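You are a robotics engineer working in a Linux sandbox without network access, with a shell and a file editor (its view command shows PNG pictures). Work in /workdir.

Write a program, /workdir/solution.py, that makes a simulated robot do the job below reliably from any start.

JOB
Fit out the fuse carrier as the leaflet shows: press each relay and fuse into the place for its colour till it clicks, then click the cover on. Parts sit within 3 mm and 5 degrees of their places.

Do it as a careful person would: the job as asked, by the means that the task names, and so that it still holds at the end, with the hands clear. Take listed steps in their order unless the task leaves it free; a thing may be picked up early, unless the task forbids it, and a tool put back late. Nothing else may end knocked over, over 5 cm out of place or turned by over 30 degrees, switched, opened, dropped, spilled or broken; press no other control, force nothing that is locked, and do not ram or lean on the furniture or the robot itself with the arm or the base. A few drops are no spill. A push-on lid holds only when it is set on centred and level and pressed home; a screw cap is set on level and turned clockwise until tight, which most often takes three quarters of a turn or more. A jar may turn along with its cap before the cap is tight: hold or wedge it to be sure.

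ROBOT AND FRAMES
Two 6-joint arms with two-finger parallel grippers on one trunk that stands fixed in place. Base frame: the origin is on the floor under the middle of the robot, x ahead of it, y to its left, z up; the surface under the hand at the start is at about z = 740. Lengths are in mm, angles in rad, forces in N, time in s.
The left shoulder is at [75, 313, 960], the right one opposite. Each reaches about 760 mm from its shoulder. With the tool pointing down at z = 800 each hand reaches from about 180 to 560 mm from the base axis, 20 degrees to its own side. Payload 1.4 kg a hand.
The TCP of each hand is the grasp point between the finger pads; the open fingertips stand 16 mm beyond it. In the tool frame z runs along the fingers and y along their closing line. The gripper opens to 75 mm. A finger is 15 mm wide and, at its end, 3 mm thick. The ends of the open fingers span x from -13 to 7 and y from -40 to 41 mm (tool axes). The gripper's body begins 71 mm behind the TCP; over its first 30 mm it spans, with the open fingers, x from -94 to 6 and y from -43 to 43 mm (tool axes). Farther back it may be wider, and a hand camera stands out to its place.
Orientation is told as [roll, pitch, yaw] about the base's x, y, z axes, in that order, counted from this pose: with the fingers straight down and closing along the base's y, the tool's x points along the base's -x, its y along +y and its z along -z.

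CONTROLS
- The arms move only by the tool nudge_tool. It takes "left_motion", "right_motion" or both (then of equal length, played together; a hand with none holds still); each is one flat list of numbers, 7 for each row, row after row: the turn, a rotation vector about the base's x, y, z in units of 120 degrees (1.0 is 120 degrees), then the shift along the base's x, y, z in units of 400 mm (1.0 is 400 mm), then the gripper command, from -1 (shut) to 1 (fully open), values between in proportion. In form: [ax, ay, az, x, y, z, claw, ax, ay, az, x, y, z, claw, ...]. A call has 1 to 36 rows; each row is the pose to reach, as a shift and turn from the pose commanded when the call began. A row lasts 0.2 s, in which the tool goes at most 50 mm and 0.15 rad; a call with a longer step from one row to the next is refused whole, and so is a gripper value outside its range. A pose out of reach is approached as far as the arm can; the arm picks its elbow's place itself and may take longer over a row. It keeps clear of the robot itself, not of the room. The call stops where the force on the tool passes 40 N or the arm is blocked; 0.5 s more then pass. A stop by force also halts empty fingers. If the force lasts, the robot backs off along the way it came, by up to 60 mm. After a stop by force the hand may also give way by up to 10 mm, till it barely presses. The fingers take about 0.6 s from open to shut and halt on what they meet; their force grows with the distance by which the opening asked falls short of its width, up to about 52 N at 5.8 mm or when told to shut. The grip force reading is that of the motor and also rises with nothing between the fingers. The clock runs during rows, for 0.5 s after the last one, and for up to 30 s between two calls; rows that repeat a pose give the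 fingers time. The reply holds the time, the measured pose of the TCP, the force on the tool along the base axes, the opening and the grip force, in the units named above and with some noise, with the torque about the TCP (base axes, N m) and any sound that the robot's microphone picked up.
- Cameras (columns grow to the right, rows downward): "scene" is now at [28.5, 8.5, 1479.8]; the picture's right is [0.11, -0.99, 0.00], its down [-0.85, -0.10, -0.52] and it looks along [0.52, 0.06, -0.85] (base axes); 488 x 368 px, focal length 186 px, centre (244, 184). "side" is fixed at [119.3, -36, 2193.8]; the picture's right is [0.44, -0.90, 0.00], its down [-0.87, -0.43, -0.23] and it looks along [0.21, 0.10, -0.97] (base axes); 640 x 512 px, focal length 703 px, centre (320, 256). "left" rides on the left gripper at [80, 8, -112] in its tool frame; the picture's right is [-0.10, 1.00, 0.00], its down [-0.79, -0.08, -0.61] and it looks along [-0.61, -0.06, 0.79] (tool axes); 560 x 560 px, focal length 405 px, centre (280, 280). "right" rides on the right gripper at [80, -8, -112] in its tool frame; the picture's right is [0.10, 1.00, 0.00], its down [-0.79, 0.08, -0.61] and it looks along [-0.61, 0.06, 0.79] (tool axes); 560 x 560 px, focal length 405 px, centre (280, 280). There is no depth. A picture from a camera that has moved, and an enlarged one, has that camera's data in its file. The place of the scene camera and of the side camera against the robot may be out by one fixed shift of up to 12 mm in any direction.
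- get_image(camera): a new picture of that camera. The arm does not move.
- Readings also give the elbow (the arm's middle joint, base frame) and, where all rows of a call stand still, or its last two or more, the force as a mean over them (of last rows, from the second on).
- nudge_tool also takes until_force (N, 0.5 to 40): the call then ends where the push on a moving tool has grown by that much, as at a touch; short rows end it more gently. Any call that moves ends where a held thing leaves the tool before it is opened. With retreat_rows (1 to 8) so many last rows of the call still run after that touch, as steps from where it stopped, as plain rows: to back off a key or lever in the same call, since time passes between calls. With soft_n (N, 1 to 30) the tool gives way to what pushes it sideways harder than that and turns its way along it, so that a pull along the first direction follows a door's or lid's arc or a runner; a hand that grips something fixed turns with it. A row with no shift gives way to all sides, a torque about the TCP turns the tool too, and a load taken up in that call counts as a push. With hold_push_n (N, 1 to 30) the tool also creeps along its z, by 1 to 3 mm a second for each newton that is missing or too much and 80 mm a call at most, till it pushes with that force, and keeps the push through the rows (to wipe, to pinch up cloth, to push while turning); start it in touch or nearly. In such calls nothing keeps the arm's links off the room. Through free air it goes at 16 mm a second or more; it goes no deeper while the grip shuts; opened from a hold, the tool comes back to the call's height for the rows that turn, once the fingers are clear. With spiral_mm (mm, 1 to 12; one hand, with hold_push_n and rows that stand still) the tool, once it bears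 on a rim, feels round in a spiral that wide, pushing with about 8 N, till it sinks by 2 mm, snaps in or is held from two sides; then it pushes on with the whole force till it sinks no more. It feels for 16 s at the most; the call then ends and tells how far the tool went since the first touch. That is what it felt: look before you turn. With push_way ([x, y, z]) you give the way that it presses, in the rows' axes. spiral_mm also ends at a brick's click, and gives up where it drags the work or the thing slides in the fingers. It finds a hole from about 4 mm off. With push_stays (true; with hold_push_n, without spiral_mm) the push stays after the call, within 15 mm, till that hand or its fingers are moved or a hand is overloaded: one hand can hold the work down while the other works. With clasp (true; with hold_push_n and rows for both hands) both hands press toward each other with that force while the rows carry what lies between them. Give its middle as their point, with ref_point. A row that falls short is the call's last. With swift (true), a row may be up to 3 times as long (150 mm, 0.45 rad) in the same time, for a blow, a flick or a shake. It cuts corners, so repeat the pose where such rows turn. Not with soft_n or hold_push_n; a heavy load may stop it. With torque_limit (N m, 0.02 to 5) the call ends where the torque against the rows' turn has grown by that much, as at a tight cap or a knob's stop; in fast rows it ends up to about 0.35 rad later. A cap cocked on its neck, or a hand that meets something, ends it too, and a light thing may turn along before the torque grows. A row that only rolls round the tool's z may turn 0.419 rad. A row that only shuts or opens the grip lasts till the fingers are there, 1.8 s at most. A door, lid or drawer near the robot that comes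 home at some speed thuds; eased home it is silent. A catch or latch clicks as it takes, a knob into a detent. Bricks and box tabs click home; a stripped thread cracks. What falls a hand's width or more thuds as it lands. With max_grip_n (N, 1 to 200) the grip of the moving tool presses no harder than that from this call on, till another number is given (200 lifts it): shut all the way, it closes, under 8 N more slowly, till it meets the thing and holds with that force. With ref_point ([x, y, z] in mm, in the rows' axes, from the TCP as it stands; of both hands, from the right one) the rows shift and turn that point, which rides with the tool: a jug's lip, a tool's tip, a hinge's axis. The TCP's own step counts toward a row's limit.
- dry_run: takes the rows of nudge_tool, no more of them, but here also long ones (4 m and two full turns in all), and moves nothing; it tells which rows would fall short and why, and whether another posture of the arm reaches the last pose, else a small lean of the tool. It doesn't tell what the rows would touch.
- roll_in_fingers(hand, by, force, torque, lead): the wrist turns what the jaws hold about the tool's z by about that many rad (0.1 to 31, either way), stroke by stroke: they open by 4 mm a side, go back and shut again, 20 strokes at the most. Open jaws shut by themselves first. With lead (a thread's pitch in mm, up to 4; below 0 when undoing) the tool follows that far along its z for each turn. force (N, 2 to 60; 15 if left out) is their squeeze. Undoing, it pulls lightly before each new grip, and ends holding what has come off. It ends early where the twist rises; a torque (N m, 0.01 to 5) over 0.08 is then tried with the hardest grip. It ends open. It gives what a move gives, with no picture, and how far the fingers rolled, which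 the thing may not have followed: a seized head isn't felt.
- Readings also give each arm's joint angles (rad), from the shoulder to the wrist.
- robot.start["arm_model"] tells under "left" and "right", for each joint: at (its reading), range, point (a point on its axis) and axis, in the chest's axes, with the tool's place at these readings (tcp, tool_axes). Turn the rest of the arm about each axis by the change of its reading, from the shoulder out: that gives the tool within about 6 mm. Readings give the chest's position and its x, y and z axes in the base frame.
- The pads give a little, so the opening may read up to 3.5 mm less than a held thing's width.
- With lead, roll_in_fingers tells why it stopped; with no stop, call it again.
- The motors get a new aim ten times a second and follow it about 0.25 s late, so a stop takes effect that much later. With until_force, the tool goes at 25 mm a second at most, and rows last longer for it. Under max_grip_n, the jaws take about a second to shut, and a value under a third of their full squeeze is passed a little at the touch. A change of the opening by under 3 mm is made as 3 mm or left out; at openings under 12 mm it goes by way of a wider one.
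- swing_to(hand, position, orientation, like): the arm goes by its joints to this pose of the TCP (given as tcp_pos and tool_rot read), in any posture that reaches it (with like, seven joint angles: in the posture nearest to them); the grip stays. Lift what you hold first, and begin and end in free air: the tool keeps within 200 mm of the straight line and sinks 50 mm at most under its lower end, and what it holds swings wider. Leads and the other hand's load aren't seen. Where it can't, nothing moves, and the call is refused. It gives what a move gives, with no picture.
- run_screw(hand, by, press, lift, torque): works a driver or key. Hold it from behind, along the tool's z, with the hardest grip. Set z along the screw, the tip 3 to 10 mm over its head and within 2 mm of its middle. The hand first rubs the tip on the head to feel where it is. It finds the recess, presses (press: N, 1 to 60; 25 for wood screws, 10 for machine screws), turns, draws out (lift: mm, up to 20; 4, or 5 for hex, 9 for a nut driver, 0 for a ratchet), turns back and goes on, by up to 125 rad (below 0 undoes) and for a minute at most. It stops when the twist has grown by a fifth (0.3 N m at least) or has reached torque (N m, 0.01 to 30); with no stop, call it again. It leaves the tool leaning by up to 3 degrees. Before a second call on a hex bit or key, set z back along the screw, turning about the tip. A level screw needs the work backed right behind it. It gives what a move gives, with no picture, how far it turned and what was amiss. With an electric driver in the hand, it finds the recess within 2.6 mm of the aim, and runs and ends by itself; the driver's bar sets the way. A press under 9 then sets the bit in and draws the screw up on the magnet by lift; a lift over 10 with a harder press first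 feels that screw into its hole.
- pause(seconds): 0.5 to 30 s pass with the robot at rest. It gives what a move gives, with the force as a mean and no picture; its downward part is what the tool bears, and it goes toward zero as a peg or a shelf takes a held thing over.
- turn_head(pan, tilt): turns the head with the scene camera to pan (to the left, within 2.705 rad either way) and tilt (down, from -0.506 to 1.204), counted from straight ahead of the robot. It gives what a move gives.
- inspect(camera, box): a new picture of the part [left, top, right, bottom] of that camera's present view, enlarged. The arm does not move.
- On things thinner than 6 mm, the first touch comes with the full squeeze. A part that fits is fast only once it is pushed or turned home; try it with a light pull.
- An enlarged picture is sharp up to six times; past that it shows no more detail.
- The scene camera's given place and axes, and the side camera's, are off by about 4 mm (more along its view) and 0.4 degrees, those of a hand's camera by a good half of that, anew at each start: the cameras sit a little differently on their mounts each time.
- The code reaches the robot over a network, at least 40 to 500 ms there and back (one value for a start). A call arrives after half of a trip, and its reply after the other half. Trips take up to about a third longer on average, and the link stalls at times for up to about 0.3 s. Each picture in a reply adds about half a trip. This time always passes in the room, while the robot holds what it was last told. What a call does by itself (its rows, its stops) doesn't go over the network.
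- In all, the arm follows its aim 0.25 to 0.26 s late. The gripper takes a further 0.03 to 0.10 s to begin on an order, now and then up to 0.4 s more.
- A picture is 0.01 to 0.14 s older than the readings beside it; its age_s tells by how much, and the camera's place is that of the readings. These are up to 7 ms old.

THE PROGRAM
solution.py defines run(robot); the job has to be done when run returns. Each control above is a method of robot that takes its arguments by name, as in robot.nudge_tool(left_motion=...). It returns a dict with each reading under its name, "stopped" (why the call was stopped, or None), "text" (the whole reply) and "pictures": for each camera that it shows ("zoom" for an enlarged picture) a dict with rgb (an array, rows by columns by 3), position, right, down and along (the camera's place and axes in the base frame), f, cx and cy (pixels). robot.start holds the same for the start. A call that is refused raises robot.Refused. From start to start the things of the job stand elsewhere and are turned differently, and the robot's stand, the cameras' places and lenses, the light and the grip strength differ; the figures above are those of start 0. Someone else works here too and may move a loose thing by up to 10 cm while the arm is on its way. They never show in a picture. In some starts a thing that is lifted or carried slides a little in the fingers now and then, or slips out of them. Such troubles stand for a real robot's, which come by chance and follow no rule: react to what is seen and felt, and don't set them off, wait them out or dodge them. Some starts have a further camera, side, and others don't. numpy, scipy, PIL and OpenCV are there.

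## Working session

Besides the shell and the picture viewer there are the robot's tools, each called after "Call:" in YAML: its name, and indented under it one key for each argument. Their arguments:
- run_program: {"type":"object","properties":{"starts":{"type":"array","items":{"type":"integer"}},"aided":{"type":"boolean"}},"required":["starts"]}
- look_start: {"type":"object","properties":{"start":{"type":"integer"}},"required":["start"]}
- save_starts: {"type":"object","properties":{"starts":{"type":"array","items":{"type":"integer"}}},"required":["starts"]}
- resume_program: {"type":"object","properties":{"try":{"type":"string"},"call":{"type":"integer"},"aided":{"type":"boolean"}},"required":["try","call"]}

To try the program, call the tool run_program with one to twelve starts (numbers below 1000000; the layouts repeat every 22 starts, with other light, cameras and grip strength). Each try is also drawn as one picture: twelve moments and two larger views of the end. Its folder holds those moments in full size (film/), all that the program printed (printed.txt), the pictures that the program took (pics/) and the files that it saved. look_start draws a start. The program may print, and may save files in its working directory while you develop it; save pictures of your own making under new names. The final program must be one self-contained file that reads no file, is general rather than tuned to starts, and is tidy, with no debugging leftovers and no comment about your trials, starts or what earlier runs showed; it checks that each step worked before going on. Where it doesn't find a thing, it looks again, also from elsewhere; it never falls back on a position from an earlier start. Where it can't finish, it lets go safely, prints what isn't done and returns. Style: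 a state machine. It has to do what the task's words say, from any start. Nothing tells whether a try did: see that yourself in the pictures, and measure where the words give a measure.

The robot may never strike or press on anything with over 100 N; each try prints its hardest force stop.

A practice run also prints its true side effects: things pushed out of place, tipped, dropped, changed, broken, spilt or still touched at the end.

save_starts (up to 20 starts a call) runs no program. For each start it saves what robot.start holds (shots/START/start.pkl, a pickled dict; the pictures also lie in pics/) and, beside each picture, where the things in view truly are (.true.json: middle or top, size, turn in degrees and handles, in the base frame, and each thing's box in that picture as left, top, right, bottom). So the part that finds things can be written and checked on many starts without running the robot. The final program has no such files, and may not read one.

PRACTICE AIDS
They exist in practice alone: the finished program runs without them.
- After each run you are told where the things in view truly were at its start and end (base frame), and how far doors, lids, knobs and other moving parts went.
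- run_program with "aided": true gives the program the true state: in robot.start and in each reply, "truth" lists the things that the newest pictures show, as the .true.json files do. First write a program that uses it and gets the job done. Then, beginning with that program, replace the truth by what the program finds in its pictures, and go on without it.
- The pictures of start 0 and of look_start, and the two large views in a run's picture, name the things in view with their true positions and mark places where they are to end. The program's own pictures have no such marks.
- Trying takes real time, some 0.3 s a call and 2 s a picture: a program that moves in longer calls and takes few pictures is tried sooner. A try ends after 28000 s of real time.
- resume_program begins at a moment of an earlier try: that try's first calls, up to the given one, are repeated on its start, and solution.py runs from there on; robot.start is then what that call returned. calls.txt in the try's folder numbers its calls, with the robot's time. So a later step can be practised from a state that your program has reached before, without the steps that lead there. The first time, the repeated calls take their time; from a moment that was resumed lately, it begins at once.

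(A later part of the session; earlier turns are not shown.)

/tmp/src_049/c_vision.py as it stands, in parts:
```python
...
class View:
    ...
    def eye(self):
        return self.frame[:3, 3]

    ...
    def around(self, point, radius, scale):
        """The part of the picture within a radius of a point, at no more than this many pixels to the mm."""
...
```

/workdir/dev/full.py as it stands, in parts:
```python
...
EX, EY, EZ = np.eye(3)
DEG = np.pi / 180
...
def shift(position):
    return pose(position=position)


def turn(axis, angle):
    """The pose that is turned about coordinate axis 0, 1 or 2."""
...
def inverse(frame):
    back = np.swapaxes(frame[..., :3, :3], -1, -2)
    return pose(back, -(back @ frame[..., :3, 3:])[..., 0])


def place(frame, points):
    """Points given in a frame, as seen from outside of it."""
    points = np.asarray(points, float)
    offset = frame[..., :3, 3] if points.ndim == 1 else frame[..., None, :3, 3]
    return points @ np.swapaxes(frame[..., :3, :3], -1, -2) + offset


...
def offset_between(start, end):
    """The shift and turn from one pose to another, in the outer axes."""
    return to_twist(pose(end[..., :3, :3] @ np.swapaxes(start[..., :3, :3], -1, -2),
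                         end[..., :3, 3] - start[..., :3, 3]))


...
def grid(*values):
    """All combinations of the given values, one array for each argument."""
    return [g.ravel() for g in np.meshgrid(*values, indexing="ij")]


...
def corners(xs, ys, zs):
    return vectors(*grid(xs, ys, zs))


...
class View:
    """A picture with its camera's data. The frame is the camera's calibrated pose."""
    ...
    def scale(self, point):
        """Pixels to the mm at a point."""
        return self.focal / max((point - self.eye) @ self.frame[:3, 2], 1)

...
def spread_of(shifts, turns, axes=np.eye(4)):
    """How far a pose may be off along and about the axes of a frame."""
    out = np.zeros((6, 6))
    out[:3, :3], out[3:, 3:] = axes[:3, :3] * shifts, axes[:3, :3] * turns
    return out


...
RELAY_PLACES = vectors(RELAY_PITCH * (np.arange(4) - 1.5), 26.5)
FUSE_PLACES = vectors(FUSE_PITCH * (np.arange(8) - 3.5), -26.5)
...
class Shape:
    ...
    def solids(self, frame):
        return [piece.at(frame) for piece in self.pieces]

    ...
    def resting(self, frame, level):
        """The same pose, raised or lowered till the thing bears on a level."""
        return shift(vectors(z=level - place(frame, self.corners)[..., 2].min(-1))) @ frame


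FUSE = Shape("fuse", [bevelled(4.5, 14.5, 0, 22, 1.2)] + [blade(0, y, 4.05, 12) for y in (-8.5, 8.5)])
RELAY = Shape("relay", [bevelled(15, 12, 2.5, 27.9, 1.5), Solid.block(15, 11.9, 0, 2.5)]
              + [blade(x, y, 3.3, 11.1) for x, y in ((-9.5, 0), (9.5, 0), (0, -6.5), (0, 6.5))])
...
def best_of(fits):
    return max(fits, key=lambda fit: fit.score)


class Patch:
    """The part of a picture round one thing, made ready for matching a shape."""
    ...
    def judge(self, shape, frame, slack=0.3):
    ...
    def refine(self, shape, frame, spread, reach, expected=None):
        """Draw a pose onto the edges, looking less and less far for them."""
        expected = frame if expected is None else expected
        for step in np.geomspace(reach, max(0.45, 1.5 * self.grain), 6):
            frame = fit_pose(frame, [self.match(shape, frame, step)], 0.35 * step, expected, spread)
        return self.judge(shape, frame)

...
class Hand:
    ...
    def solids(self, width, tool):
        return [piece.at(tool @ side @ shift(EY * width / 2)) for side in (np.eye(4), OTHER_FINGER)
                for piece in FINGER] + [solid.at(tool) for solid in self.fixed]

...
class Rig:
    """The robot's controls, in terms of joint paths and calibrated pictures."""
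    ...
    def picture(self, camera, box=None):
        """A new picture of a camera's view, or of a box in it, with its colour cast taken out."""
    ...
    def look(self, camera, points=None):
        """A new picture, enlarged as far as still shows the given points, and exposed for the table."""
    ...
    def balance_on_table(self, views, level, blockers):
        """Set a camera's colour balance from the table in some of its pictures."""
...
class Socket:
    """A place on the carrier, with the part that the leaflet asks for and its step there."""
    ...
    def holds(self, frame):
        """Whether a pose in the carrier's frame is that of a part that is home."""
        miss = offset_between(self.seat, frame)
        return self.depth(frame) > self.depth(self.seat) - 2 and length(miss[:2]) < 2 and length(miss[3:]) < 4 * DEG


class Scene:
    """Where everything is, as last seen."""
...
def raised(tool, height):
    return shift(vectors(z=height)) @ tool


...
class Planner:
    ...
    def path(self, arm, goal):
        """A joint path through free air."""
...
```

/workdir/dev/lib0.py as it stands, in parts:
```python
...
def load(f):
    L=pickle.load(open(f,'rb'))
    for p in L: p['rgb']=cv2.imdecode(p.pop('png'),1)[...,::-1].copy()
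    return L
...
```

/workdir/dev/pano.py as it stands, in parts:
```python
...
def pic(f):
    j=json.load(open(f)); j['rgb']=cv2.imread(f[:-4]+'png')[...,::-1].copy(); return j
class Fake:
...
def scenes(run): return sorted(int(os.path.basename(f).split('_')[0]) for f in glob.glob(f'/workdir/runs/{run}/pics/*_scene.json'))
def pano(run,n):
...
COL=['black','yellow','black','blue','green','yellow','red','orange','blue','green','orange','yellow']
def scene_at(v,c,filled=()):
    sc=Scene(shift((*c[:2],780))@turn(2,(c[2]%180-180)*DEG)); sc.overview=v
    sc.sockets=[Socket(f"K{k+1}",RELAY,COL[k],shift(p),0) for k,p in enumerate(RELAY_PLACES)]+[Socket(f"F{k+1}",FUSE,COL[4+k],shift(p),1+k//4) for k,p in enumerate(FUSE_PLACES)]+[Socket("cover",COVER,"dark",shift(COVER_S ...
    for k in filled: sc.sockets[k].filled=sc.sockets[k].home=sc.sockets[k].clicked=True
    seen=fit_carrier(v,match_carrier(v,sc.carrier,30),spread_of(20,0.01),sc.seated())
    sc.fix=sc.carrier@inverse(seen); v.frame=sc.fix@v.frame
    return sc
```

```bash
cd /workdir/dev && grep -n "def fit_pose" -A32 ../src/c_vision.py; grep -n "def spread_of" -A10 ../src/*.py; cat > rev_data.py <<'E'
from pano import *
import pickle
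L={0:(471,141,104.3),1:(516,-33,94),2:(475,193,95),3:(473,127,103),4:(494,18,92),5:(494,-43,84),6:(555,-78,79),7:(528,-4,105),8:(545,-49,82),9:(500,-52,84),10:(569,66,89),11:(510,12,96),
12:(500,-90,85),13:(479,133,104),14:(501,-138,79),15:(483,178,99),16:(544,26,89),17:(473,-108,78),18:(505,-12,91),19:(481,140,96.5),20:(527,60,100),21:(537,-27,81)}
out=[]
for d in sorted(glob.glob('/workdir/runs/04[789]*')):
    run=os.path.basename(d); s=int(run[9:])
    if s==151: continue
    n=scenes(run)[-1]; v=pano(run,n); c=L[s%22]
    sc=scene_at(pano(run,scenes(run)[4]),c); fix=sc.fix
    for k in range(12): sc.sockets[k].filled=sc.sockets[k].home=sc.sockets[k].clicked=True
    sc.overview=None
    zs=[m for m in range(n-16,n) if os.path.exists(f'{d}/pics/{m}_zoom.json') and json.load(open(f'{d}/pics/{m}_zoom.json'))['position'][2]>1400][-12:]
    rig=Rig.__new__(Rig); rig.robot=Fake(run,n); rig.arms=[]; rig.balance={'scene':np.ones(3)}; rig.head_error=np.eye(4); rig.clicks=0; rig.popped=False
    rig.balance_on_table([rig.picture('scene')],740,[])
    for k,m in enumerate(zs):
        rig.robot.n=m; rig.lenses={'scene':pic(f'{d}/pics/{n}_scene.json')}; so=sc.sockets[k]
        w=rig.look('scene',place(sc.carrier@so.seat,so.shape.corners)); w.frame=fix@w.frame
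        out.append((s,k,sc,w.around(place(sc.carrier@so.seat,so.shape.middle),60,99)))
pickle.dump([(s,k,sc.carrier,w.__dict__) for s,k,sc,w in out],open('/tmp/rev.pkl','wb')); print(len(out),out[0][3].size)
E
grep -n "def around" -A16 ../src/c_vision.py; time timeout 560 python rev_data.py
```

```text
102:def fit_pose(frame, matches, tolerance, expected, spread):
103-    """Robustly fit a pose to matches, held near an expected pose by a 6 x 6 spread."""
104-    hold = np.linalg.inv(spread)
105-    weights = np.concatenate([m.weights for m in matches])
106-    for _ in range(3):
107-        frames = moved(frame, np.vstack([np.zeros(6), np.diag(PROBE)]))
108-        misses = np.hstack([m.misses(frames) for m in matches]) / tolerance
109-        trust = np.sqrt(weights) / (1 + misses[0] ** 2)
110-        errors = np.hstack([misses * trust, offset_between(expected, frames) @ hold.T])
111-        slopes = (errors[1:] - errors[0]).T
112-        frame = moved(frame, -np.linalg.lstsq(slopes, errors[0], rcond=None)[0] * PROBE)
113-    return frame
114-
115-
116-def spread_of(shifts, turns, axes=np.eye(4)):
117-    """How far a pose may be off along and about the axes of a frame."""
118-    out = np.zeros((6, 6))
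119-    out[:3, :3], out[3:, 3:] = axes[:3, :3] * shifts, axes[:3, :3] * turns
120-    return out
121-
122-
123-def find_fingertips(pictures, view, mount, width):
124-    """The point midway between the open fingertips, in the hand camera's frame."""
125-    light = np.percentile([p.mean(-1) for p in pictures], 80, axis=0).astype(np.float32)
126-    model = View(view.camera, view.rgb, view.focal, view.centre, mount)
127-    tips = FINGER_CORNER + np.outer((-1, 1), EY) * (width / 2 + 1.5)
128-    rays = []
129-    for pixel in model.pixels(tips):
130-        columns, rows = np.meshgrid(np.arange(-32, 32, 0.25), np.arange(-30, 40, 0.25))
131-        spots = pixel + np.stack([columns, rows], -1)
132-        patch = sample(light, spots)
133-        labels = cv2.connectedComponents((patch < np.percentile(patch, [5, 70]).mean()).astype(np.uint8))[1]
134-        finger = labels == np.bincount(labels[-1], minlength=2)[1:].argmax() + 1
../src/c_vision.py:116:def spread_of(shifts, turns, axes=np.eye(4)):
../src/c_vision.py-117-    """How far a pose may be off along and about the axes of a frame."""
../src/c_vision.py-118-    out = np.zeros((6, 6))
../src/c_vision.py-119-    out[:3, :3], out[3:, 3:] = axes[:3, :3] * shifts, axes[:3, :3] * turns
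../src/c_vision.py-120-    return out
../src/c_vision.py-121-
../src/c_vision.py-122-
../src/c_vision.py-123-def find_fingertips(pictures, view, mount, width):
../src/c_vision.py-124-    """The point midway between the open fingertips, in the hand camera's frame."""
../src/c_vision.py-125-    light = np.percentile([p.mean(-1) for p in pictures], 80, axis=0).astype(np.float32)
../src/c_vision.py-126-    model = View(view.camera, view.rgb, view.focal, view.centre, mount)
37:    def around(self, point, radius, scale):
38-        """The part of the picture within a radius of a point, at no more than this many pixels to the mm."""
39-        factor = min(scale / self.scale(point), 2.0)
40-        side = 2 * int(radius * self.scale(point) * factor) + 1
41-        corner = self.pixels(point) * factor - side // 2
42-        warp = np.column_stack([np.eye(2) * factor, -corner])
43-        free = np.ones(self.rgb.shape[:2], np.uint8) if self.free is None else self.free
44-        rgb = cv2.warpAffine(blur(self.rgb, max(0.5 / factor, 0.5)), warp, (side, side),
45-                             borderMode=cv2.BORDER_REPLICATE)
46-        return View(self.camera, rgb, self.focal * factor, self.centre * factor - corner, self.frame,
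47-                    cv2.warpAffine(free, warp, (side, side), flags=cv2.INTER_NEAREST))
48-
49-    def outline(self, solids):
50-        """A mask of where the bodies lie in the picture."""
51-        mask = np.zeros(self.rgb.shape[:2], np.uint8)
52-        for solid in solids:
53-            points = solid.corners[(solid.corners - self.eye) @ self.frame[:3, 2] > 5]
384 [335 335]
real	1m1.416s
user	1m8.807s
sys	0m2.365s
```

```bash
cd /workdir/dev && cat > rev_test.py <<'E'
from pano import *
import pickle,time
D6=np.array([1,1,1,DEG,DEG,DEG]); R=[]
data=pickle.load(open('/tmp/rev.pkl','rb'))
for s,k,carrier,w in data[int(sys.argv[1])::2] if 0 else [d for i,d in enumerate(data) if (i//12)%2==int(sys.argv[1])]:
    view=View(**{a:w[a] for a in ('camera','rgb','focal','centre','frame','free')})
    small=cv2.resize(view.rgb[:334,:334],None,fx=.5,fy=.5,interpolation=cv2.INTER_AREA) if 0 else None
    view=view.around(place(carrier,np.vstack([RELAY_PLACES,FUSE_PLACES])[k]+13*EZ),58,view.scale(carrier[:3,3])/2)
    sc=Scene(carrier); sc.sockets=[Socket(f"K{j+1}",RELAY,COL[j],shift(p),0,True) for j,p in enumerate(RELAY_PLACES)]+[Socket(f"F{j+1}",FUSE,COL[4+j],shift(p),1,True) for j,p in enumerate(FUSE_PLACES)]
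    so=sc.sockets[k]; shape=so.shape; seat=carrier@so.seat
    patch=Patch(view,place(seat,shape.middle),shape.radius+14,so.colour,sc.solids(so)[2:],250)
    spread=spread_of((0.05,0.05,3),0.03)
    a=best_of(patch.refine(shape,raised(seat,h),spread,2.0) for h in (0,3,6,9))
    t=time.time()
    x,y,h=grid(*[np.arange(-15,16,5)*DEG]*2,(0,3))
    rivals=seat@raised(shape.resting(shift(-4*EZ)@turn(0,x)@turn(1,y)@shift(4*EZ),shape.corners[:,2].min()),h)
    b=best_of(patch.refine(shape,f,spread,2.0) for f in sorted(rivals,key=lambda f:-patch.judge(shape,f,1).score)[:6])
    R.append((s,so.name,a.score,a.support,so.holds(inverse(carrier)@a.frame),b.score,b.support,so.holds(inverse(carrier)@b.frame),offset_between(seat,a.frame)/D6,offset_between(seat,b.frame)/D6,time.time()-t))
pickle.dump(R,open(f'/tmp/rev{sys.argv[1]}.pkl','wb'))
E
export OMP_NUM_THREADS=1 OPENBLAS_NUM_THREADS=1; timeout 560 python rev_test.py 0 & timeout 560 python rev_test.py 1; wait; cat > rev_sum.py <<'E'
import pickle,numpy as np
np.set_printoptions(precision=1,suppress=True,linewidth=200)
R=pickle.load(open('/tmp/rev0.pkl','rb'))+pickle.load(open('/tmp/rev1.pkl','rb'))
print(len(R),'time',np.mean([r[-1] for r in R]),'old alarms',sum(not r[4] for r in R),'support pct',100*np.percentile([r[3] for r in R],[0,1,5,50]))
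bad=[r for r in R if not r[7] or not r[4] or r[3]<.55]
for r in sorted(bad,key=lambda r:r[2]-r[5])[:14]: print(r[0],r[1],'%.0f %.2f %s | %.0f %.2f %s'%r[2:8],r[8],r[9])
E
python rev_sum.py
```

```text
384 time 0.1873676044245561 old alarms 2 support pct [34.3 41.6 47.4 57.9]
148 K3 58 0.46 True | 69 0.53 False [ 0.  -0.  -0.1  1.4  0.2  0.6] [-0.7 -0.7  4.3  7.8 -9.6 -0.5]
122 K1 57 0.47 True | 67 0.53 False [ 0.   0.   0.6 -0.3 -2.2  0.9] [-0.7  0.4  2.9 -3.  -7.6 -0.6]
142 F8 22 0.43 True | 32 0.60 False [-0.   0.   0.5  1.3 -0.   0.8] [-0.3  0.4  0.5 -2.7 -5.1  0.3]
142 K2 95 0.63 True | 102 0.70 False [-0.   0.   0.1 -0.4  0.5 -1. ] [-0.3 -0.   1.7 -0.  -7.7 -0.3]
138 K4 76 0.60 True | 83 0.63 False [ 0.   0.   0.4  0.1 -3.7 -1.1] [-0.4 -0.3  0.9  2.6 -4.5  0.2]
138 K2 98 0.67 True | 103 0.72 False [-0.  -0.   0.2 -0.5 -0.6 -0.4] [-0.3  0.   1.6 -1.1 -5.9 -0.3]
128 K2 92 0.64 True | 96 0.69 False [-0.  -0.  -0.3 -0.6 -0.1 -1.8] [-0.7 -0.   2.1 -0.7 -7.  -1.5]
131 K2 96 0.65 True | 101 0.70 False [-0.   0.  -0.2 -0.6 -0.4 -0.4] [-0.3  0.1  1.3 -0.8 -5.6 -0.1]
124 K1 75 0.60 True | 80 0.63 False [ 0.   0.   0.3 -0.1 -1.4  0.2] [-0.7  0.2  2.7 -0.8 -7.1  0.2]
126 K2 94 0.64 True | 98 0.68 False [ 0.  -0.  -0.3 -0.3 -0.9 -0.4] [-0.3 -0.   1.2 -0.1 -5.7  0.3]
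150 K2 91 0.63 True | 95 0.67 False [-0.  -0.   0.2 -0.7 -1.1 -0.7] [-0.4 -0.   1.4 -0.5 -5.7 -0.9]
141 K2 90 0.62 True | 93 0.66 False [-0.   0.  -0.  -0.1 -0.6 -0.6] [-0.3  0.   1.6 -0.5 -5.7 -0.6]
152 K2 86 0.60 True | 89 0.62 False [-0.  -0.   0.1 -0.8 -1.  -0.5] [-0.3 -0.1  1.5  0.1 -5.9 -0.5]
142 K3 70 0.55 True | 74 0.58 False [ 0.   0.   0.4 -0.3 -3.2  0.5] [-0.7  0.   2.6  0.1 -8.9  0. ]
```

```bash
cd /workdir && wc -l src/*.py solution.py && md5sum solution.py /tmp/final_048.py && diff -r src /tmp/src_049 | head -150
```

```text
   176 src/a_geometry.py
    68 src/b_kinematics.py
   143 src/c_vision.py
   144 src/d_carrier.py
    71 src/e_shapes.py
   199 src/f_sight.py
    53 src/g_hand.py
   291 src/h_robot.py
    62 src/i_calibration.py
   338 src/j_scene.py
   420 src/k_planner.py
   683 src/l_job.py
  2620 solution.py
  5268 total
4a25dfd5d43ab21dfdec31f59f2245c4  solution.py
4a25dfd5d43ab21dfdec31f59f2245c4  /tmp/final_048.py
diff -r src/f_sight.py /tmp/src_049/f_sight.py
159,160c159,160
<     def search(self, shape, frames, spread, level=True, clues=()):
<         """The best fits that can be reached from these poses; `clues` are points, each with a score for hiding it."""
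---
>     def search(self, shape, frames, spread, level=True):
>         """The best fit that can be reached from any of these poses."""
162,166c162,163
<         for point, score in clues:
<             if coarse.view.shows(pixel := coarse.view.pixels(point)):
<                 coarse.votes[round(pixel[1]), round(pixel[0]), 0] += score * (2 * shape.spacing * coarse.scale) ** 2
<         return [self.refine(shape, frame, spread, 2.5 * coarse.grain)
<                 for frame in coarse.slide(shape, frames, level)[:8]]
---
>         return best_of(self.refine(shape, frame, spread, 2.5 * coarse.grain)
>                        for frame in coarse.slide(shape, frames, level)[:8])
diff -r src/j_scene.py /tmp/src_049/j_scene.py
183,188d182
<     def print_clues(self, view, blockers, but):
<         """The points of the carrier's print, each with how much it speaks for something lying in front of it."""
<         shown, due = self.print_shown(view, blockers, but)
<         clarity = (shown & due).sum() / (due.sum() + 1)
<         return list(zip(place(self.carrier, PRINT_POINTS[due]), np.where(shown[due], -1, clarity ** 2)))
< 
208c202
<         fits, clues = {}, self.print_clues(view, blockers, but) if colour == "black" else []
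---
>         fits = {}
219,221c213
<                 poses = lying_poses(shape, view, pixel, level, leaning)
<                 fit = best_of(self.vetted(view, shape, colour, fit, blockers, but)
<                               for fit in patch.search(shape, poses, self.looseness(shape), clues=clues))
---
>                 fit = patch.search(shape, lying_poses(shape, view, pixel, level, leaning), self.looseness(shape))
223a216
>                 fit = self.vetted(view, shape, colour, fit, blockers, but)
diff -r src/l_job.py /tmp/src_049/l_job.py
501c501
<                            *patch.search(part.shape, [frame], spread, level=False)])
---
>                            patch.search(part.shape, [frame], spread, level=False)])
```

```bash
cd /workdir && cat src/l_job.py
```

```text
# ------------------------------------------------------------------ the job

class State(Enum):
    FIND_CARRIER = auto()
    CALIBRATE = auto()
    READ_LEAFLET = auto()
    CHOOSE = auto()
    SEARCH = auto()
    APPROACH = auto()
    DRAG = auto()
    GRASP = auto()
    DECIDE = auto()
    HAND_OVER = auto()
    PUT_DOWN = auto()
    SET_IN = auto()
    PRESS = auto()
    CHECK = auto()
    PRESS_AGAIN = auto()
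    REVIEW = auto()
    RECOVER = auto()
    FINISH = auto()
    END = auto()


PARKED = np.array([1.2, -0.3, 1.9, 1.3, 0.0, 0.0])   # the left arm's joints; the right arm mirrors them
HEAD_POSES = [(0.0, 1.0), (0.45, 0.95), (-0.45, 0.95), (0.0, 0.75)]
# Where a part is set down, in turn: along the camera's line of sight, in which its place is least sure, and across it.
PROBES = vectors((0, 0, 1.6, -1.6, 3, -3, 0, 0), (0, 0, 0, 0, 0, 0, 1.5, -1.5))
PUSHES = (22.0, 32.0, 42.0)   # N
LEAST_BITE = 0.3   # the share of the pads that must bear on a part to press it home
# Effort on one socket, in states: after which others get their turn, the most, and what a setback counts for.
PATIENCE, MOST_EFFORT, SETBACK_EFFORT = 60, 200, 7


class Job:
    """The state machine. Each state is the method of the same name, which returns the next state."""

    def __init__(self, robot):
        self.rig = Rig(robot)
        self.scene = self.planner = None
        self.state = State.FIND_CARRIER
        self.head_turns = 0
        self.calibrated = False
        self.socket = None   # the place that is being filled
        self.thing = None    # the thing for it
        self.reach = None    # the hand's next planned pose on it
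        self.seen = None     # the thing's pose as that hand's camera saw it
        self.effort = Counter()
        self.setbacks = []
        self.failed_state = None

    def run(self):
        while self.state is not State.END:
            trace("STATE", self.state.name, self.socket and self.socket.name)
            self.effort[self.socket] += 1
            try:
                self.state = getattr(self, self.state.name.lower())()
                if self.effort[self.socket] > MOST_EFFORT and self.state not in (State.PRESS, State.END):
                    self.state = State.FINISH
            except (Setback, ValueError, cv2.error) as setback:   # the latter two come of a picture with nothing to fit
                trace("SETBACK", setback)
                self.note(setback)
                self.failed_state = self.state
                self.effort[self.socket] += SETBACK_EFFORT
                self.state = State.RECOVER if self.effort[self.socket] < 1.25 * MOST_EFFORT else State.END
        self.report()

    def note(self, setback):
        self.setbacks.append(f"{self.socket.name}: {setback}" if self.socket else str(setback))

    def report(self):
        sockets = self.scene.sockets if self.scene else []
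        if sockets and all(socket.home for socket in sockets):
            print("Done: all relays and fuses and the cover are home.")
        else:
            undone = ", ".join(socket.name for socket in sockets if not socket.home) or "all relays and fuses, cover"
            print(f"Not done: {undone}.")
        if self.setbacks:
            print(f"Setbacks on the way: {'; '.join(dict.fromkeys(self.setbacks))}.")

    # Moving and looking

    @property
    def holder(self):
        return next((arm for arm in self.rig.arms if arm.part), None)

    def travel(self, arm, joints):
        if stopped := self.rig.follow(arm, self.planner.path(arm, joints) if self.planner else [joints]):
            raise Setback(stopped)
        self.rig.anchor(arm)

    def glide(self, arm, tool, **options):
        if stopped := self.rig.glide(arm, tool, **options):
            raise Setback(stopped)

    def step_aside(self, arm, move):
        """Shift the tool if there is room for it there; tells whether that worked."""
        tool = shift(move) @ arm.tool
        joints = np.array([arm.joints, arm.joints_for(tool)])
        before, after = self.planner.room(arm, joints, arm.width, self.scene.obstacles())
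        return joint_room(joints[1]) > -0.03 and after > min(before, 0) and not self.rig.glide(arm, tool)

    def park(self, *arms):
        for arm in arms:
            joints = PARKED * (np.sign(arm.base[1]), 1, 1, 1, 1, 1)
            if np.abs(arm.joints - joints).max() > 0.06:
                self.travel(arm, joints)

    def let_go(self, arm, gap=5.0):
        self.rig.set_opening(arm, min(arm.spread + 2 * gap, FULL_OPENING))
        arm.part = arm.hold = None

    def blockers(self, camera):
        """The robot's own bulk, as far as it may hide things from a camera."""
        margin = 4.0 if self.calibrated else 30.0
        solids = [TRUNK[0].grown(max(margin, 16))]
        for arm in self.rig.arms:
            if arm.name == camera:
                solids += [solid.grown(1.0) for solid in arm.solids()[:5]]
            else:
                solids += [solid.grown(margin) for solid in arm.solids()]
        return solids

    def look_at(self, camera, shape, frame, border):
        return self.rig.look(camera, (place(frame, shape.corners)[:, None] + border * COMPASS).reshape(-1, 3))

    def turn_head(self):
        self.rig.turn_head(*HEAD_POSES[self.head_turns % len(HEAD_POSES)])
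        self.head_turns += 1

    def survey(self):
        self.park(*self.rig.arms)
        self.scene.overview = self.rig.panorama(np.vstack([WORK_AREA, (950, 0, TABLE_HEIGHT + 270)]), zoom=4)
        self.scene.update(self.scene.overview, self.blockers("scene"))

    def align_head(self):
        """Correct the head camera's pose so that it sees the carrier where it is known to be."""
        carrier = self.scene.carrier
        view = self.rig.look("scene", place(carrier, corners((-170, 170), (-100, 100), 0)))
        seen = fit_carrier(view, match_carrier(view, carrier, 30), spread_of(20, 0.01), self.scene.seated())
        if seen is None:
            raise Setback("the head camera doesn't make out the carrier")
        self.rig.head_error = self.rig.head_error @ inverse(view.frame) @ carrier @ inverse(seen) @ view.frame

    def sight_carrier(self, arm):
        """The carrier's pose as this hand's camera sees it now, or None."""
        view = self.rig.look(arm.name)
        blockers = self.blockers(arm.name) + self.scene.solids()[len(CARRIER_SOLIDS):]
        blockers += [piece.at(arm.tool @ arm.hold) for piece in arm.part.shape.opaque] if arm.part else []
        spread = spread_of(4, 0.01)
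        seen = fit_carrier(view, self.scene.carrier, spread, blockers)
        if seen is None:
            seen = fit_carrier(view, match_carrier(view, self.scene.carrier, 12), spread, blockers)
        return seen

    def sight_seat(self, arm):
        """Measure the held part and its seat against each other; gives the seat's pose, or None."""
        self.check_hold(arm)
        if self.socket.shape is COVER:
            self.sight_cover(arm)
            return self.scene.carrier @ self.reach.frame
        carrier = self.sight_carrier(arm)
        return None if carrier is None else carrier @ self.reach.frame

    def sight_cover(self, arm):
        """Measure the held cover with the head's camera: along its handle, and how far it has slid down and tipped."""
        frame = arm.tool @ arm.hold
        middle = place(frame, COVER.middle)
        view = self.look_at("scene", COVER, frame, 20)
        patch = Patch(view, middle, COVER.radius + 20, "dark", self.blockers("scene"), 330)
        grip = shift(middle) @ turn(2, heading(arm.tool[:3, 1]))   # its x lies along the closing line
        steps = round(2 + 6 * abs(grip[:3, 1] @ frame[:3, 0]))
        *move, tilt = grid((-3, 0, 3), 3 * np.arange(-steps, steps + 1), (0, -4, -8), np.arange(-6, 7, 3) * DEG)
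        rivals = grip @ shift(vectors(*move)) @ turn(0, tilt) @ inverse(grip) @ frame
        fit = patch.choose(COVER, frame, rivals, spread_of((3, 3, 0.3), (0.02, 0.01, 0.02), grip), 3.0, 8)
        trace("  head sees cover", fit.support, fit.shown, offset_between(frame, fit.frame) / [1, 1, 1, DEG, DEG, DEG], to_twist(inverse(self.scene.carrier) @ fit.frame))
        if fit.support > 0.45:
            arm.hold = inverse(arm.tool) @ fit.frame

    def sight_socket(self, socket, arm=None):
        """The fit of the part in a socket, in a hand's camera or the head's; None if the carrier isn't made out."""
        scene, shape, seat = self.scene, socket.shape, self.scene.carrier @ socket.seat
        camera, carrier = (arm.name, self.sight_carrier(arm)) if arm else ("scene", scene.carrier)
        if carrier is None:
            return None
        if not arm:
            self.park(*self.rig.arms)
        view = self.look_at(camera, shape, carrier @ socket.seat, 14)
        view.frame = scene.carrier @ inverse(carrier) @ view.frame
        others = [] if shape is COVER else scene.solids(socket)[len(CARRIER_SOLIDS):]
        patch = Patch(view, place(seat, shape.middle), shape.radius + 14, socket.colour,
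                      self.blockers(camera) + others, 250)
        spread = spread_of((0.5, 0.5, 3), 0.04) if arm else spread_of((0.05, 0.05, 3), 0.03)
        fit = best_of(patch.refine(shape, raised(seat, height), spread, 2.0) for height in (0, 3, 6, 9))
        if socket.colour == "black":
            fit = scene.vetted(view, shape, socket.colour, fit, self.blockers(camera), socket)
        trace("  sits", socket.name, socket.clicked, fit.support, fit.fill, fit.shown, offset_between(seat, fit.frame) / [1, 1, 1, DEG, DEG, DEG])
        return fit

    def check_grip(self, arm):
        if not -5.0 < arm.width - arm.spread < 2.5:
            arm.part = arm.hold = None
            raise Setback(f"the fingers are {arm.width:.0f} mm apart, so they don't hold the part")

    def check_hold(self, arm):
        """See that the hand still holds its part, and measure how a relay or fuse sits in the fingers."""
        self.check_grip(arm)
        shape = arm.part.shape
        if shape is COVER:   # the hand's camera sees too little of it
            return
        view = self.look_at(arm.name, shape, arm.tool @ arm.hold, 8)
        tool, blockers = arm.tool, self.blockers(arm.name)
        blockers += [s for s in self.scene.seated() if s.hides(place(tool @ arm.hold, shape.corners), view.eye).any()]
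        patch = Patch(view, place(tool @ arm.hold, shape.middle), shape.radius + 8, arm.part.colour, blockers, 220)

        def best_fit(angles, depth, tilt):
            x, z, angle = grid((-3, 0, 3), (-3, 0, 3, 6), np.radians(angles))
            rivals = tool @ shift(vectors(x, 0, z + 8)) @ turn(1, angle) @ shift(-8 * EZ) @ arm.hold
            spread = spread_of((3, 0.5, depth), (0.008, tilt, 0.008), tool @ TOWARD_FINGERTIPS)
            return patch.choose(shape, tool @ arm.hold, rivals, spread, 2.0, 2 + len(angles))

        fit = best_fit([0], 0.5, 0.001)
        if fit.support < 0.7:   # a turn between the pads is hard to see, so it takes clear evidence
            turned = best_fit([-20, -10, 0, 10, 20], 3, 0.05)
            fit = turned if turned.support > 0.45 and turned.score > fit.score + 0.15 * abs(fit.score) + 3 else fit
        trace("  hold", arm.name, arm.width, fit.support, fit.fill, fit.shown, offset_between(arm.hold, inverse(tool) @ fit.frame) / [1, 1, 1, DEG, DEG, DEG])
        if fit.support < 0.3:
            raise Setback("the held part isn't made out")
        arm.hold = inverse(tool) @ fit.frame

    def close_on(self, arm, thing, frame):
        """Shut the fingers on a thing at this pose, which centres and squares it between them."""
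        hold = inverse(arm.tool) @ frame
        self.rig.set_opening(arm, 0.0)
        face = hold[:3, np.abs(hold[1, :3]).argmax()]
        middle = place(hold, thing.shape.middle)
        square = from_twist(np.r_[0, 0, 0, np.cross(face * np.sign(face[1]), EY)])
        arm.part, arm.hold = thing, shift(middle * (1, 0, 1)) @ square @ shift(-middle) @ hold
        self.check_grip(arm)

    def settle(self, arm, tool, tolerance, axis, tries=4):
        """Glide to a pose till the tool is within a tolerance of it, across an axis; gives a lead to go on with."""
        lead = np.zeros(3)
        for attempt in range(tries):
            self.glide(arm, shift(lead) @ tool)
            miss = place(arm.tool, FINGERTIP) - place(tool, FINGERTIP)
            trace("  settle", miss)
            if length(np.cross(miss, axis)) < tolerance and abs(miss @ axis) < 2.5 * tolerance:
                break
            lead -= 0.5 * np.clip(miss, -3, 3) * (attempt > 0)
        return 0.6 * lead

    def push_home(self, arm, tool, point):
        """Push straight down, harder each time, till the part clicks."""
        clicks = self.rig.clicks
        for force in PUSHES:
            stopped = self.rig.push(arm, tool, point, force)
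            trace("  push", force, self.rig.clicks - clicks, offset_between(tool, arm.tool) / [1, 1, 1, DEG, DEG, DEG], arm.force)
            if self.rig.clicks > clicks or stopped or (arm.tool - tool)[2, 3] > 7:
                break
        self.socket.clicked |= self.rig.clicks > clicks

    # The states

    def find_carrier(self):
        rig = self.rig
        self.park(*rig.arms)
        self.turn_head()
        rig.balance_on_table([rig.picture("scene")], TABLE_HEIGHT, [])
        for guess in carrier_guesses(rig.look("scene", corners((250, 800), (-480, 480), TABLE_HEIGHT)), TABLE_HEIGHT):
            view = rig.look("scene", place(guess, corners((-175, 175), (-105, 105), 0)))
            for half_turn in HALF_TURNS:
                seen = fit_carrier(view, match_carrier(view, guess @ half_turn, 40), spread_of(20, 0.02), rough=True)
                if seen is not None:
                    top = (*seen[:2, 3], TABLE_HEIGHT + CARRIER_HEIGHT)
                    self.scene = Scene(shift(top) @ turn(2, heading(seen[:3, 0])))
                    self.planner = Planner(rig, self.scene)
                    self.align_head()
                    self.survey()
                    return State.CALIBRATE
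        raise Setback("the carrier isn't in sight")

    def calibrate(self):
        rig, scene = self.rig, self.scene
        calibration = Calibration(rig.arms, scene.carrier)
        for arm in rig.arms:
            rig.set_opening(arm, FULL_OPENING)
            views, postures, sightings = [], [], calibration.sightings[arm.name]

            def liking(joints, sights):
                if len(sightings) < 2:
                    return -3 * sights[:, 2] - abs(joints[:, 5] - (0.7, -0.7, 0.0)[len(views) % 3])
                weights = np.array([1, 1, 1, 1, 1.5, 0.7])
                return cdist(joints * weights, postures * weights).min(1) - 1.5 * sights[:, 2]

            while len(sightings) < 12:
                distances = (300, 380) if len(sightings) < 2 else (190, 300)
                joints = self.planner.vantage(arm, calibration.carrier[:3, 3], distances, liking)
                if joints is None or len(views) > 24:
< truncated lines 300-408 >
...is None:
                scene.forget(thing)
                scene.discover(self.rig.look(arm.name), self.blockers(arm.name))
                raise Setback("the thing isn't where it was")
            self.seen = min(fit.frame @ HALF_TURNS, key=lambda frame: length(offset_between(thing.frame, frame)[3:]))
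            change = offset_between(tool, self.seen @ reach.grip)
            trace("  seen", fit.support, fit.fill, fit.shown, change / [1, 1, 1, DEG, DEG, DEG], place(self.seen, thing.shape.corners)[:, 2].min() - scene.table)
            thing.frame = scene.settled(thing.shape, self.seen, view)
            near = length(change[:3]) < leeway and length(change[3:]) < (5 + leeway / 2) * DEG
            if near and joint_room(arm.joints_for(self.seen @ reach.grip)) > -0.06:
                return State.GRASP if reach.opening else State.DRAG
        raise Setback("the thing's pose stays unclear")

    def drag(self):
        arm, thing = self.reach.arm, self.thing
        start = self.seen @ self.reach.grip
        move = (self.reach.frame - thing.frame)[:3, 3] * (1, 1, 0)
        self.planner.drags.append((thing.middle, unit(move)))
        self.settle(arm, backed(start, 12), 1.5, start[:3, 2])
        self.glide(arm, raised(start, -1))
        for _ in range(int(length(move) / 45 + 0.8)):   # in short strokes, so that a snag can't wind the soft arm up
            rest = move - (arm.tool - start)[:3, 3] * (1, 1, 0)
            aim = move - unit(rest) * max(length(rest) - 55, 0)
            self.glide(arm, raised(shift(aim) @ start, -1), pace=5.0, force=self.reach.force)
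        thing.frame = shift((arm.tool - start)[:3, 3] * (1, 1, 0)) @ thing.frame
        self.glide(arm, raised(backed(arm.tool, 15), 20))
        thing.setbacks = 0
        return State.CHOOSE

    def grasp(self):
        arm, thing = self.reach.arm, self.thing
        tool = self.seen @ self.reach.grip
        lead = self.settle(arm, short_of(tool, thing.shape, 12 if thing.shape is FUSE else 20), 1.2, tool[:3, 2])
        for beyond in (0, 1, 1):
            self.glide(arm, backed(shift(lead) @ tool, -beyond))
            if (short := (tool - arm.tool)[:3, 3] @ tool[:3, 2]) < 1.2:
                break
        trace("  at grasp", offset_between(tool, arm.tool) / [1, 1, 1, DEG, DEG, DEG], arm.force, short)
        if short > (3.5 if thing.shape is FUSE else 6):
            raise Setback("the fingers don't get down round the thing")
        self.close_on(arm, thing, self.seen)
        self.scene.things.remove(thing)
        tool = arm.tool
        for pull in (0.0, 15.0):
            self.glide(arm, raised(backed(tool, 5), 30), force=-pull)
            trace("  lifted", pull, (arm.tool - tool)[:3, 3], arm.force)
            if (arm.tool - tool)[2, 3] > 12:
                return State.DECIDE
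        self.glide(arm, tool)
        self.let_go(arm)
        self.scene.things.append(thing)
        raise Setback("the thing doesn't come up")

    def decide(self):
        """With a thing in the hand: seat it, pass it to the other hand, or lay it down for a better grip."""
        arm, planner, socket = self.holder, self.planner, self.socket
        self.check_hold(arm)
        if not self.scene.due(socket):
            return State.PUT_DOWN
        held, grips = Grips.of(arm), GRIPS[socket.shape]
        (cost,), (seat,) = planner.seatings(arm, held, socket)
        trace("  held", held.axis, held.angle / DEG, held.bite, place(held.tools[0], FINGERTIP), cost)
        if np.isfinite(cost) and held.bite[0] > LEAST_BITE:
            self.reach = Reach(arm, held.tools[0], 0.0, seat)
            return State.SET_IN
        if held.from_side[0] and socket.shape is not COVER:
            own, wanted = (planner.seatings(a, grips, socket)[0] for a in (arm, self.rig.other(arm)))
            if np.isinf(np.minimum(own, wanted)[grips.axis != held.axis[0]]).all():
                wanted = np.where(abs(grips.angle + 0.15) < 0.3, 1 - grips.bite, np.inf)   # to stand it on the table
            self.reach = planner.handover(arm, wanted)
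            if self.reach:
                return State.HAND_OVER
        return State.PUT_DOWN

    def hand_over(self):
        giver, reach = self.holder, self.reach
        taker, part = reach.arm, giver.part
        self.park(taker)
        self.travel(giver, giver.joints_for(reach.frame @ inverse(giver.hold)))
        taker.opening = reach.opening
        self.travel(taker, taker.joints_for(backed(reach.frame @ reach.grip)))
        planned = giver.hold
        self.check_hold(giver)
        slide = offset_between(planned, giver.hold)
        if length(slide[:3]) > 4 or length(slide[3:]) > 8 * DEG:
            raise Setback("the part has slid in the fingers")
        frame = giver.tool @ giver.hold
        for distance in (19, 0):
            view = self.look_at(taker.name, part.shape, frame, 12)
            patch = Patch(view, place(frame, part.shape.middle), part.shape.radius + 12, part.colour,
                          self.blockers(taker.name))
            spread = spread_of(3, (0.003, 0.003, 0.015), view.frame)
            fit = best_of([patch.refine(part.shape, frame, spread, 4),
                           *patch.search(part.shape, [frame], spread, level=False)])
            trace("  taker sees", fit.support, fit.fill, fit.shown, offset_between(frame, fit.frame) / [1, 1, 1, DEG, DEG, DEG])
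            if fit.support < 0.35 or length((fit.frame - frame)[:3, 3]) > 12:
                raise Setback("the taking hand doesn't make out the part")
            tool, seen_hold = fit.frame @ reach.grip, inverse(giver.tool) @ fit.frame
            self.settle(taker, backed(tool, distance), 1.2, tool[:3, 2], 3)
            frame = giver.tool @ seen_hold   # the giving arm yields if the hands touch
        if Grips(part.shape, (inverse(frame) @ taker.tool)[None]).bite[0] < LEAST_BITE:
            self.glide(taker, backed(taker.tool))
            return State.PUT_DOWN
        self.close_on(taker, part, frame)
        self.let_go(giver)
        for arm, way in ((giver, -giver.tool[:3, 2]), (giver, -frame[:3, 2]),
                         (taker, frame[:3, 2]), (taker, giver.tool[:3, 2])):
            if self.step_aside(arm, 45 * way):
                break
        self.park(giver)
        return State.DECIDE

    def put_down(self):
        arm = self.holder
        thing = self.thing = arm.part
        self.socket.dead_ends.append((arm, Grips.of(arm)))
        frame = self.planner.put_down(arm, self.planner.steps_to_go(self.socket))
        if frame is None:   # then straight down, onto whatever is there
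            level = max(map(self.scene.level_under, place(arm.tool, load_skin(arm))))
            frame = thing.shape.resting(arm.tool @ arm.hold, level)
        self.park(self.rig.other(arm))
        self.travel(arm, arm.joints_for(raised(frame @ inverse(arm.hold), STANDOFF)))
        self.glide(arm, raised(frame @ inverse(arm.hold), 10))
        self.glide(arm, raised(frame @ inverse(arm.hold), -3), pace=3.0)
        trace("  laid", offset_between(frame, arm.tool @ arm.hold) / [1, 1, 1, DEG, DEG, DEG], frame[:3, 3])
        thing.frame, thing.setbacks = frame, 0
        self.let_go(arm, 6.0)
        self.scene.things.append(thing)
        self.glide(arm, backed(arm.tool))
        if self.socket.landings:   # something may stand in its place
            return State.CHECK
        return State.APPROACH if self.scene.due(self.socket) else State.CHOOSE

    def set_in(self):
        """Bring the part over its place by sight and lower it till its blades or rim are in."""
        arm, socket = self.holder, self.socket
        entry, hover = socket.depth(socket.seat), 9 if socket.shape is COVER else 4
        self.park(self.rig.other(arm))
        tool = self.scene.carrier @ self.reach.frame @ inverse(arm.hold)
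        self.travel(arm, arm.joints_for(raised(tool, entry + 28 + 2 * hover)))
        bias = np.zeros(3)
        for _ in range(6):
            for height in (6, 40, 80):
                self.glide(arm, raised(tool, entry + hover + height))
                if (seat := self.sight_seat(arm)) is not None:
                    break
            else:
                raise Setback("the hand's camera doesn't make out the carrier")
            sight = turn(2, heading(seat[:3, 3] - (arm.tool @ arm.mount)[:3, 3]))
            self.seen = shift(place(sight, PROBES[socket.landings % len(PROBES)])) @ seat
            socket.landings += 1
            tool = self.seen @ inverse(arm.hold)
            lead = (self.settle(arm, raised(tool, entry + hover), 1.0, EZ, 3) - bias) * (1, 1, 0)
            clicks = self.rig.clicks
            self.glide(arm, raised(shift(lead) @ tool, entry - 2.5), pace=1.5)
            miss = (arm.tool @ arm.hold - self.seen)[:3, 3]
            trace("  landed", entry - miss[2], miss, arm.force)
            bias = np.clip(bias + 0.3 * miss, -1.2, 1.2)
            for force, least in ((6.0, -3.0), (10.0, 0.2 * entry)):
                if length(miss[:2]) > 2.5 or entry - miss[2] < least:
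                    break
                if stopped := self.rig.push(arm, raised(tool, 0.4 * entry), self.seen[:3, 3], force):
                    raise Setback(stopped)
                miss = (arm.tool @ arm.hold - self.seen)[:3, 3]
                trace("  borne", entry - miss[2], miss, arm.force)
                socket.clicked = self.rig.clicks > clicks
                if socket.clicked or miss[2] < 0.58 * entry:
                    return State.PRESS
        self.note("the part doesn't go in")
        arm.troubles.append(arm.joints)
        self.glide(arm, raised(tool, entry + STANDOFF))
        return State.PUT_DOWN

    def press(self):
        """Press the part home and let go; one that neither clicks nor stands in its place is lifted off again."""
        arm, socket = self.holder, self.socket
        self.push_home(arm, self.seen @ inverse(arm.hold), self.seen[:3, 3])
        if not socket.clicked and (seat := self.sight_seat(arm)) is not None:
            depth = socket.depth(socket.seat @ inverse(seat) @ arm.tool @ arm.hold)
            trace("  no click", depth)
            if depth < 2:
                raise Setback("the part has caught beside its place")
        self.let_go(arm, 4.0)
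        socket.filled, socket.doubted, socket.presses = True, False, 0
        self.glide(arm, backed(arm.tool))
        return State.CHECK

    def check(self):
        """See how the part sits in its place: with the hand's camera and, if that leaves a doubt, with the head's."""
        socket, scene, fits = self.socket, self.scene, []
        near = [arm for arm in self.rig.arms if length((arm.tool - scene.carrier @ socket.seat)[:3, 3]) < 150]
        for arm in near * (socket.shape is not COVER) + [None]:
            fit = self.sight_socket(socket, arm)
            if fit and (fit.fill > 0.4 if socket.clicked else fit.fill + fit.support > 1.15):
                fits.append(fit)
                latched = (socket.clicked or socket.presses > 1) and not socket.doubted
                if latched and socket.holds(inverse(scene.carrier) @ fit.frame):
                    socket.filled = socket.home = True
                    for each in self.rig.arms:
                        each.troubles.clear()
                    return State.REVIEW if sum(not s.home for s in scene.sockets) == 1 else State.CHOOSE
        socket.filled = bool(fits) and (socket.filled or socket.clicked) and socket.presses < 3
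        if not fits:
            self.note("the part isn't in its place")
            socket.clicked = False
            return State.CHOOSE
        self.seen = max(fits, key=lambda fit: fit.support).frame
        if socket.filled:
            return State.PRESS_AGAIN
        self.thing = Thing(socket.shape, socket.colour, self.seen)
        scene.things.append(self.thing)
        return State.APPROACH

    def review(self):
        """Before the cover goes on, see that all the parts are still home."""
        for socket in self.scene.sockets[:-1]:
            fit = self.sight_socket(socket)
            if fit.fill < 0.3 or (socket.presses < 2 and not socket.holds(inverse(self.scene.carrier) @ fit.frame)):
                self.socket, self.seen, socket.home = socket, fit.frame, False
                return State.PRESS_AGAIN if fit.fill > 0.4 else State.CHECK
        return State.CHOOSE

    def press_again(self):
        """Press a part that stands in its place, but not home, with the shut fingertips."""
        socket = self.socket
        socket.presses, socket.doubted = socket.presses + 1, False
        thing = Thing(socket.shape, socket.colour, self.seen)
        obstacles = self.scene.obstacles(socket)
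        self.reach = reach = self.planner.touch(thing, [self.seen], obstacles, thing.top_spots()[:1], PUSHES[0])
        if reach is None:
            raise Setback("the part's top is out of reach")
        arm, tool = reach.arm, self.seen @ reach.grip
        self.park(self.rig.other(arm))
        arm.opening = 0.0
        self.travel(arm, arm.joints_for(raised(tool, STANDOFF)))
        self.settle(arm, raised(tool, 9), 1.0, EZ)
        self.glide(arm, raised(tool, -2), pace=2.0)
        self.push_home(arm, tool, thing.middle)
        self.glide(arm, raised(tool, 20))
        self.rig.set_opening(arm, 50.0)
        return State.CHECK

    def recover(self):
        """After a setback: get the hands clear, and go on from what is then found."""
        if self.thing:
            self.thing.setbacks += 1
        if not self.calibrated:
            return State.FIND_CARRIER
        for arm in self.rig.arms:
            if arm.part and (self.rig.other(arm).part or arm.width < arm.spread - 5):
                self.let_go(arm)
            arm.troubles.append(arm.joints)
            obstacles = self.scene.obstacles() + ([] if arm.part else self.rig.other(arm).solids())
            if self.planner.room(arm, arm.joints, arm.width, obstacles, load_skin(arm)) < (10 if arm.part else 25):
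                back, inward = -arm.tool[:3, 2], unit((arm.base - arm.tool[:3, 3]) * (1, 1, 0))
                if not arm.part:
                    self.rig.set_opening(arm, min(max(arm.opening, arm.width + 8), FULL_OPENING))
                for way in (EZ if arm.part else back, unit(back + EZ), unit(back + inward)):
                    if self.step_aside(arm, STANDOFF * way):
                        break
        if self.holder:
            return State.DECIDE if self.thing.setbacks % 3 else State.PUT_DOWN
        if self.failed_state in (State.SEARCH, State.SET_IN, State.PRESS, State.PRESS_AGAIN):
            return State.CHECK   # the part may stand in its place
        return State.CHOOSE if self.scene.sockets else State.READ_LEAFLET

    def finish(self):
        """Lay down what is still held, and take the hands away."""
        if self.holder:
            self.put_down()
        self.park(*self.rig.arms)
        return State.END


def run(robot):
    Job(robot).run()
```

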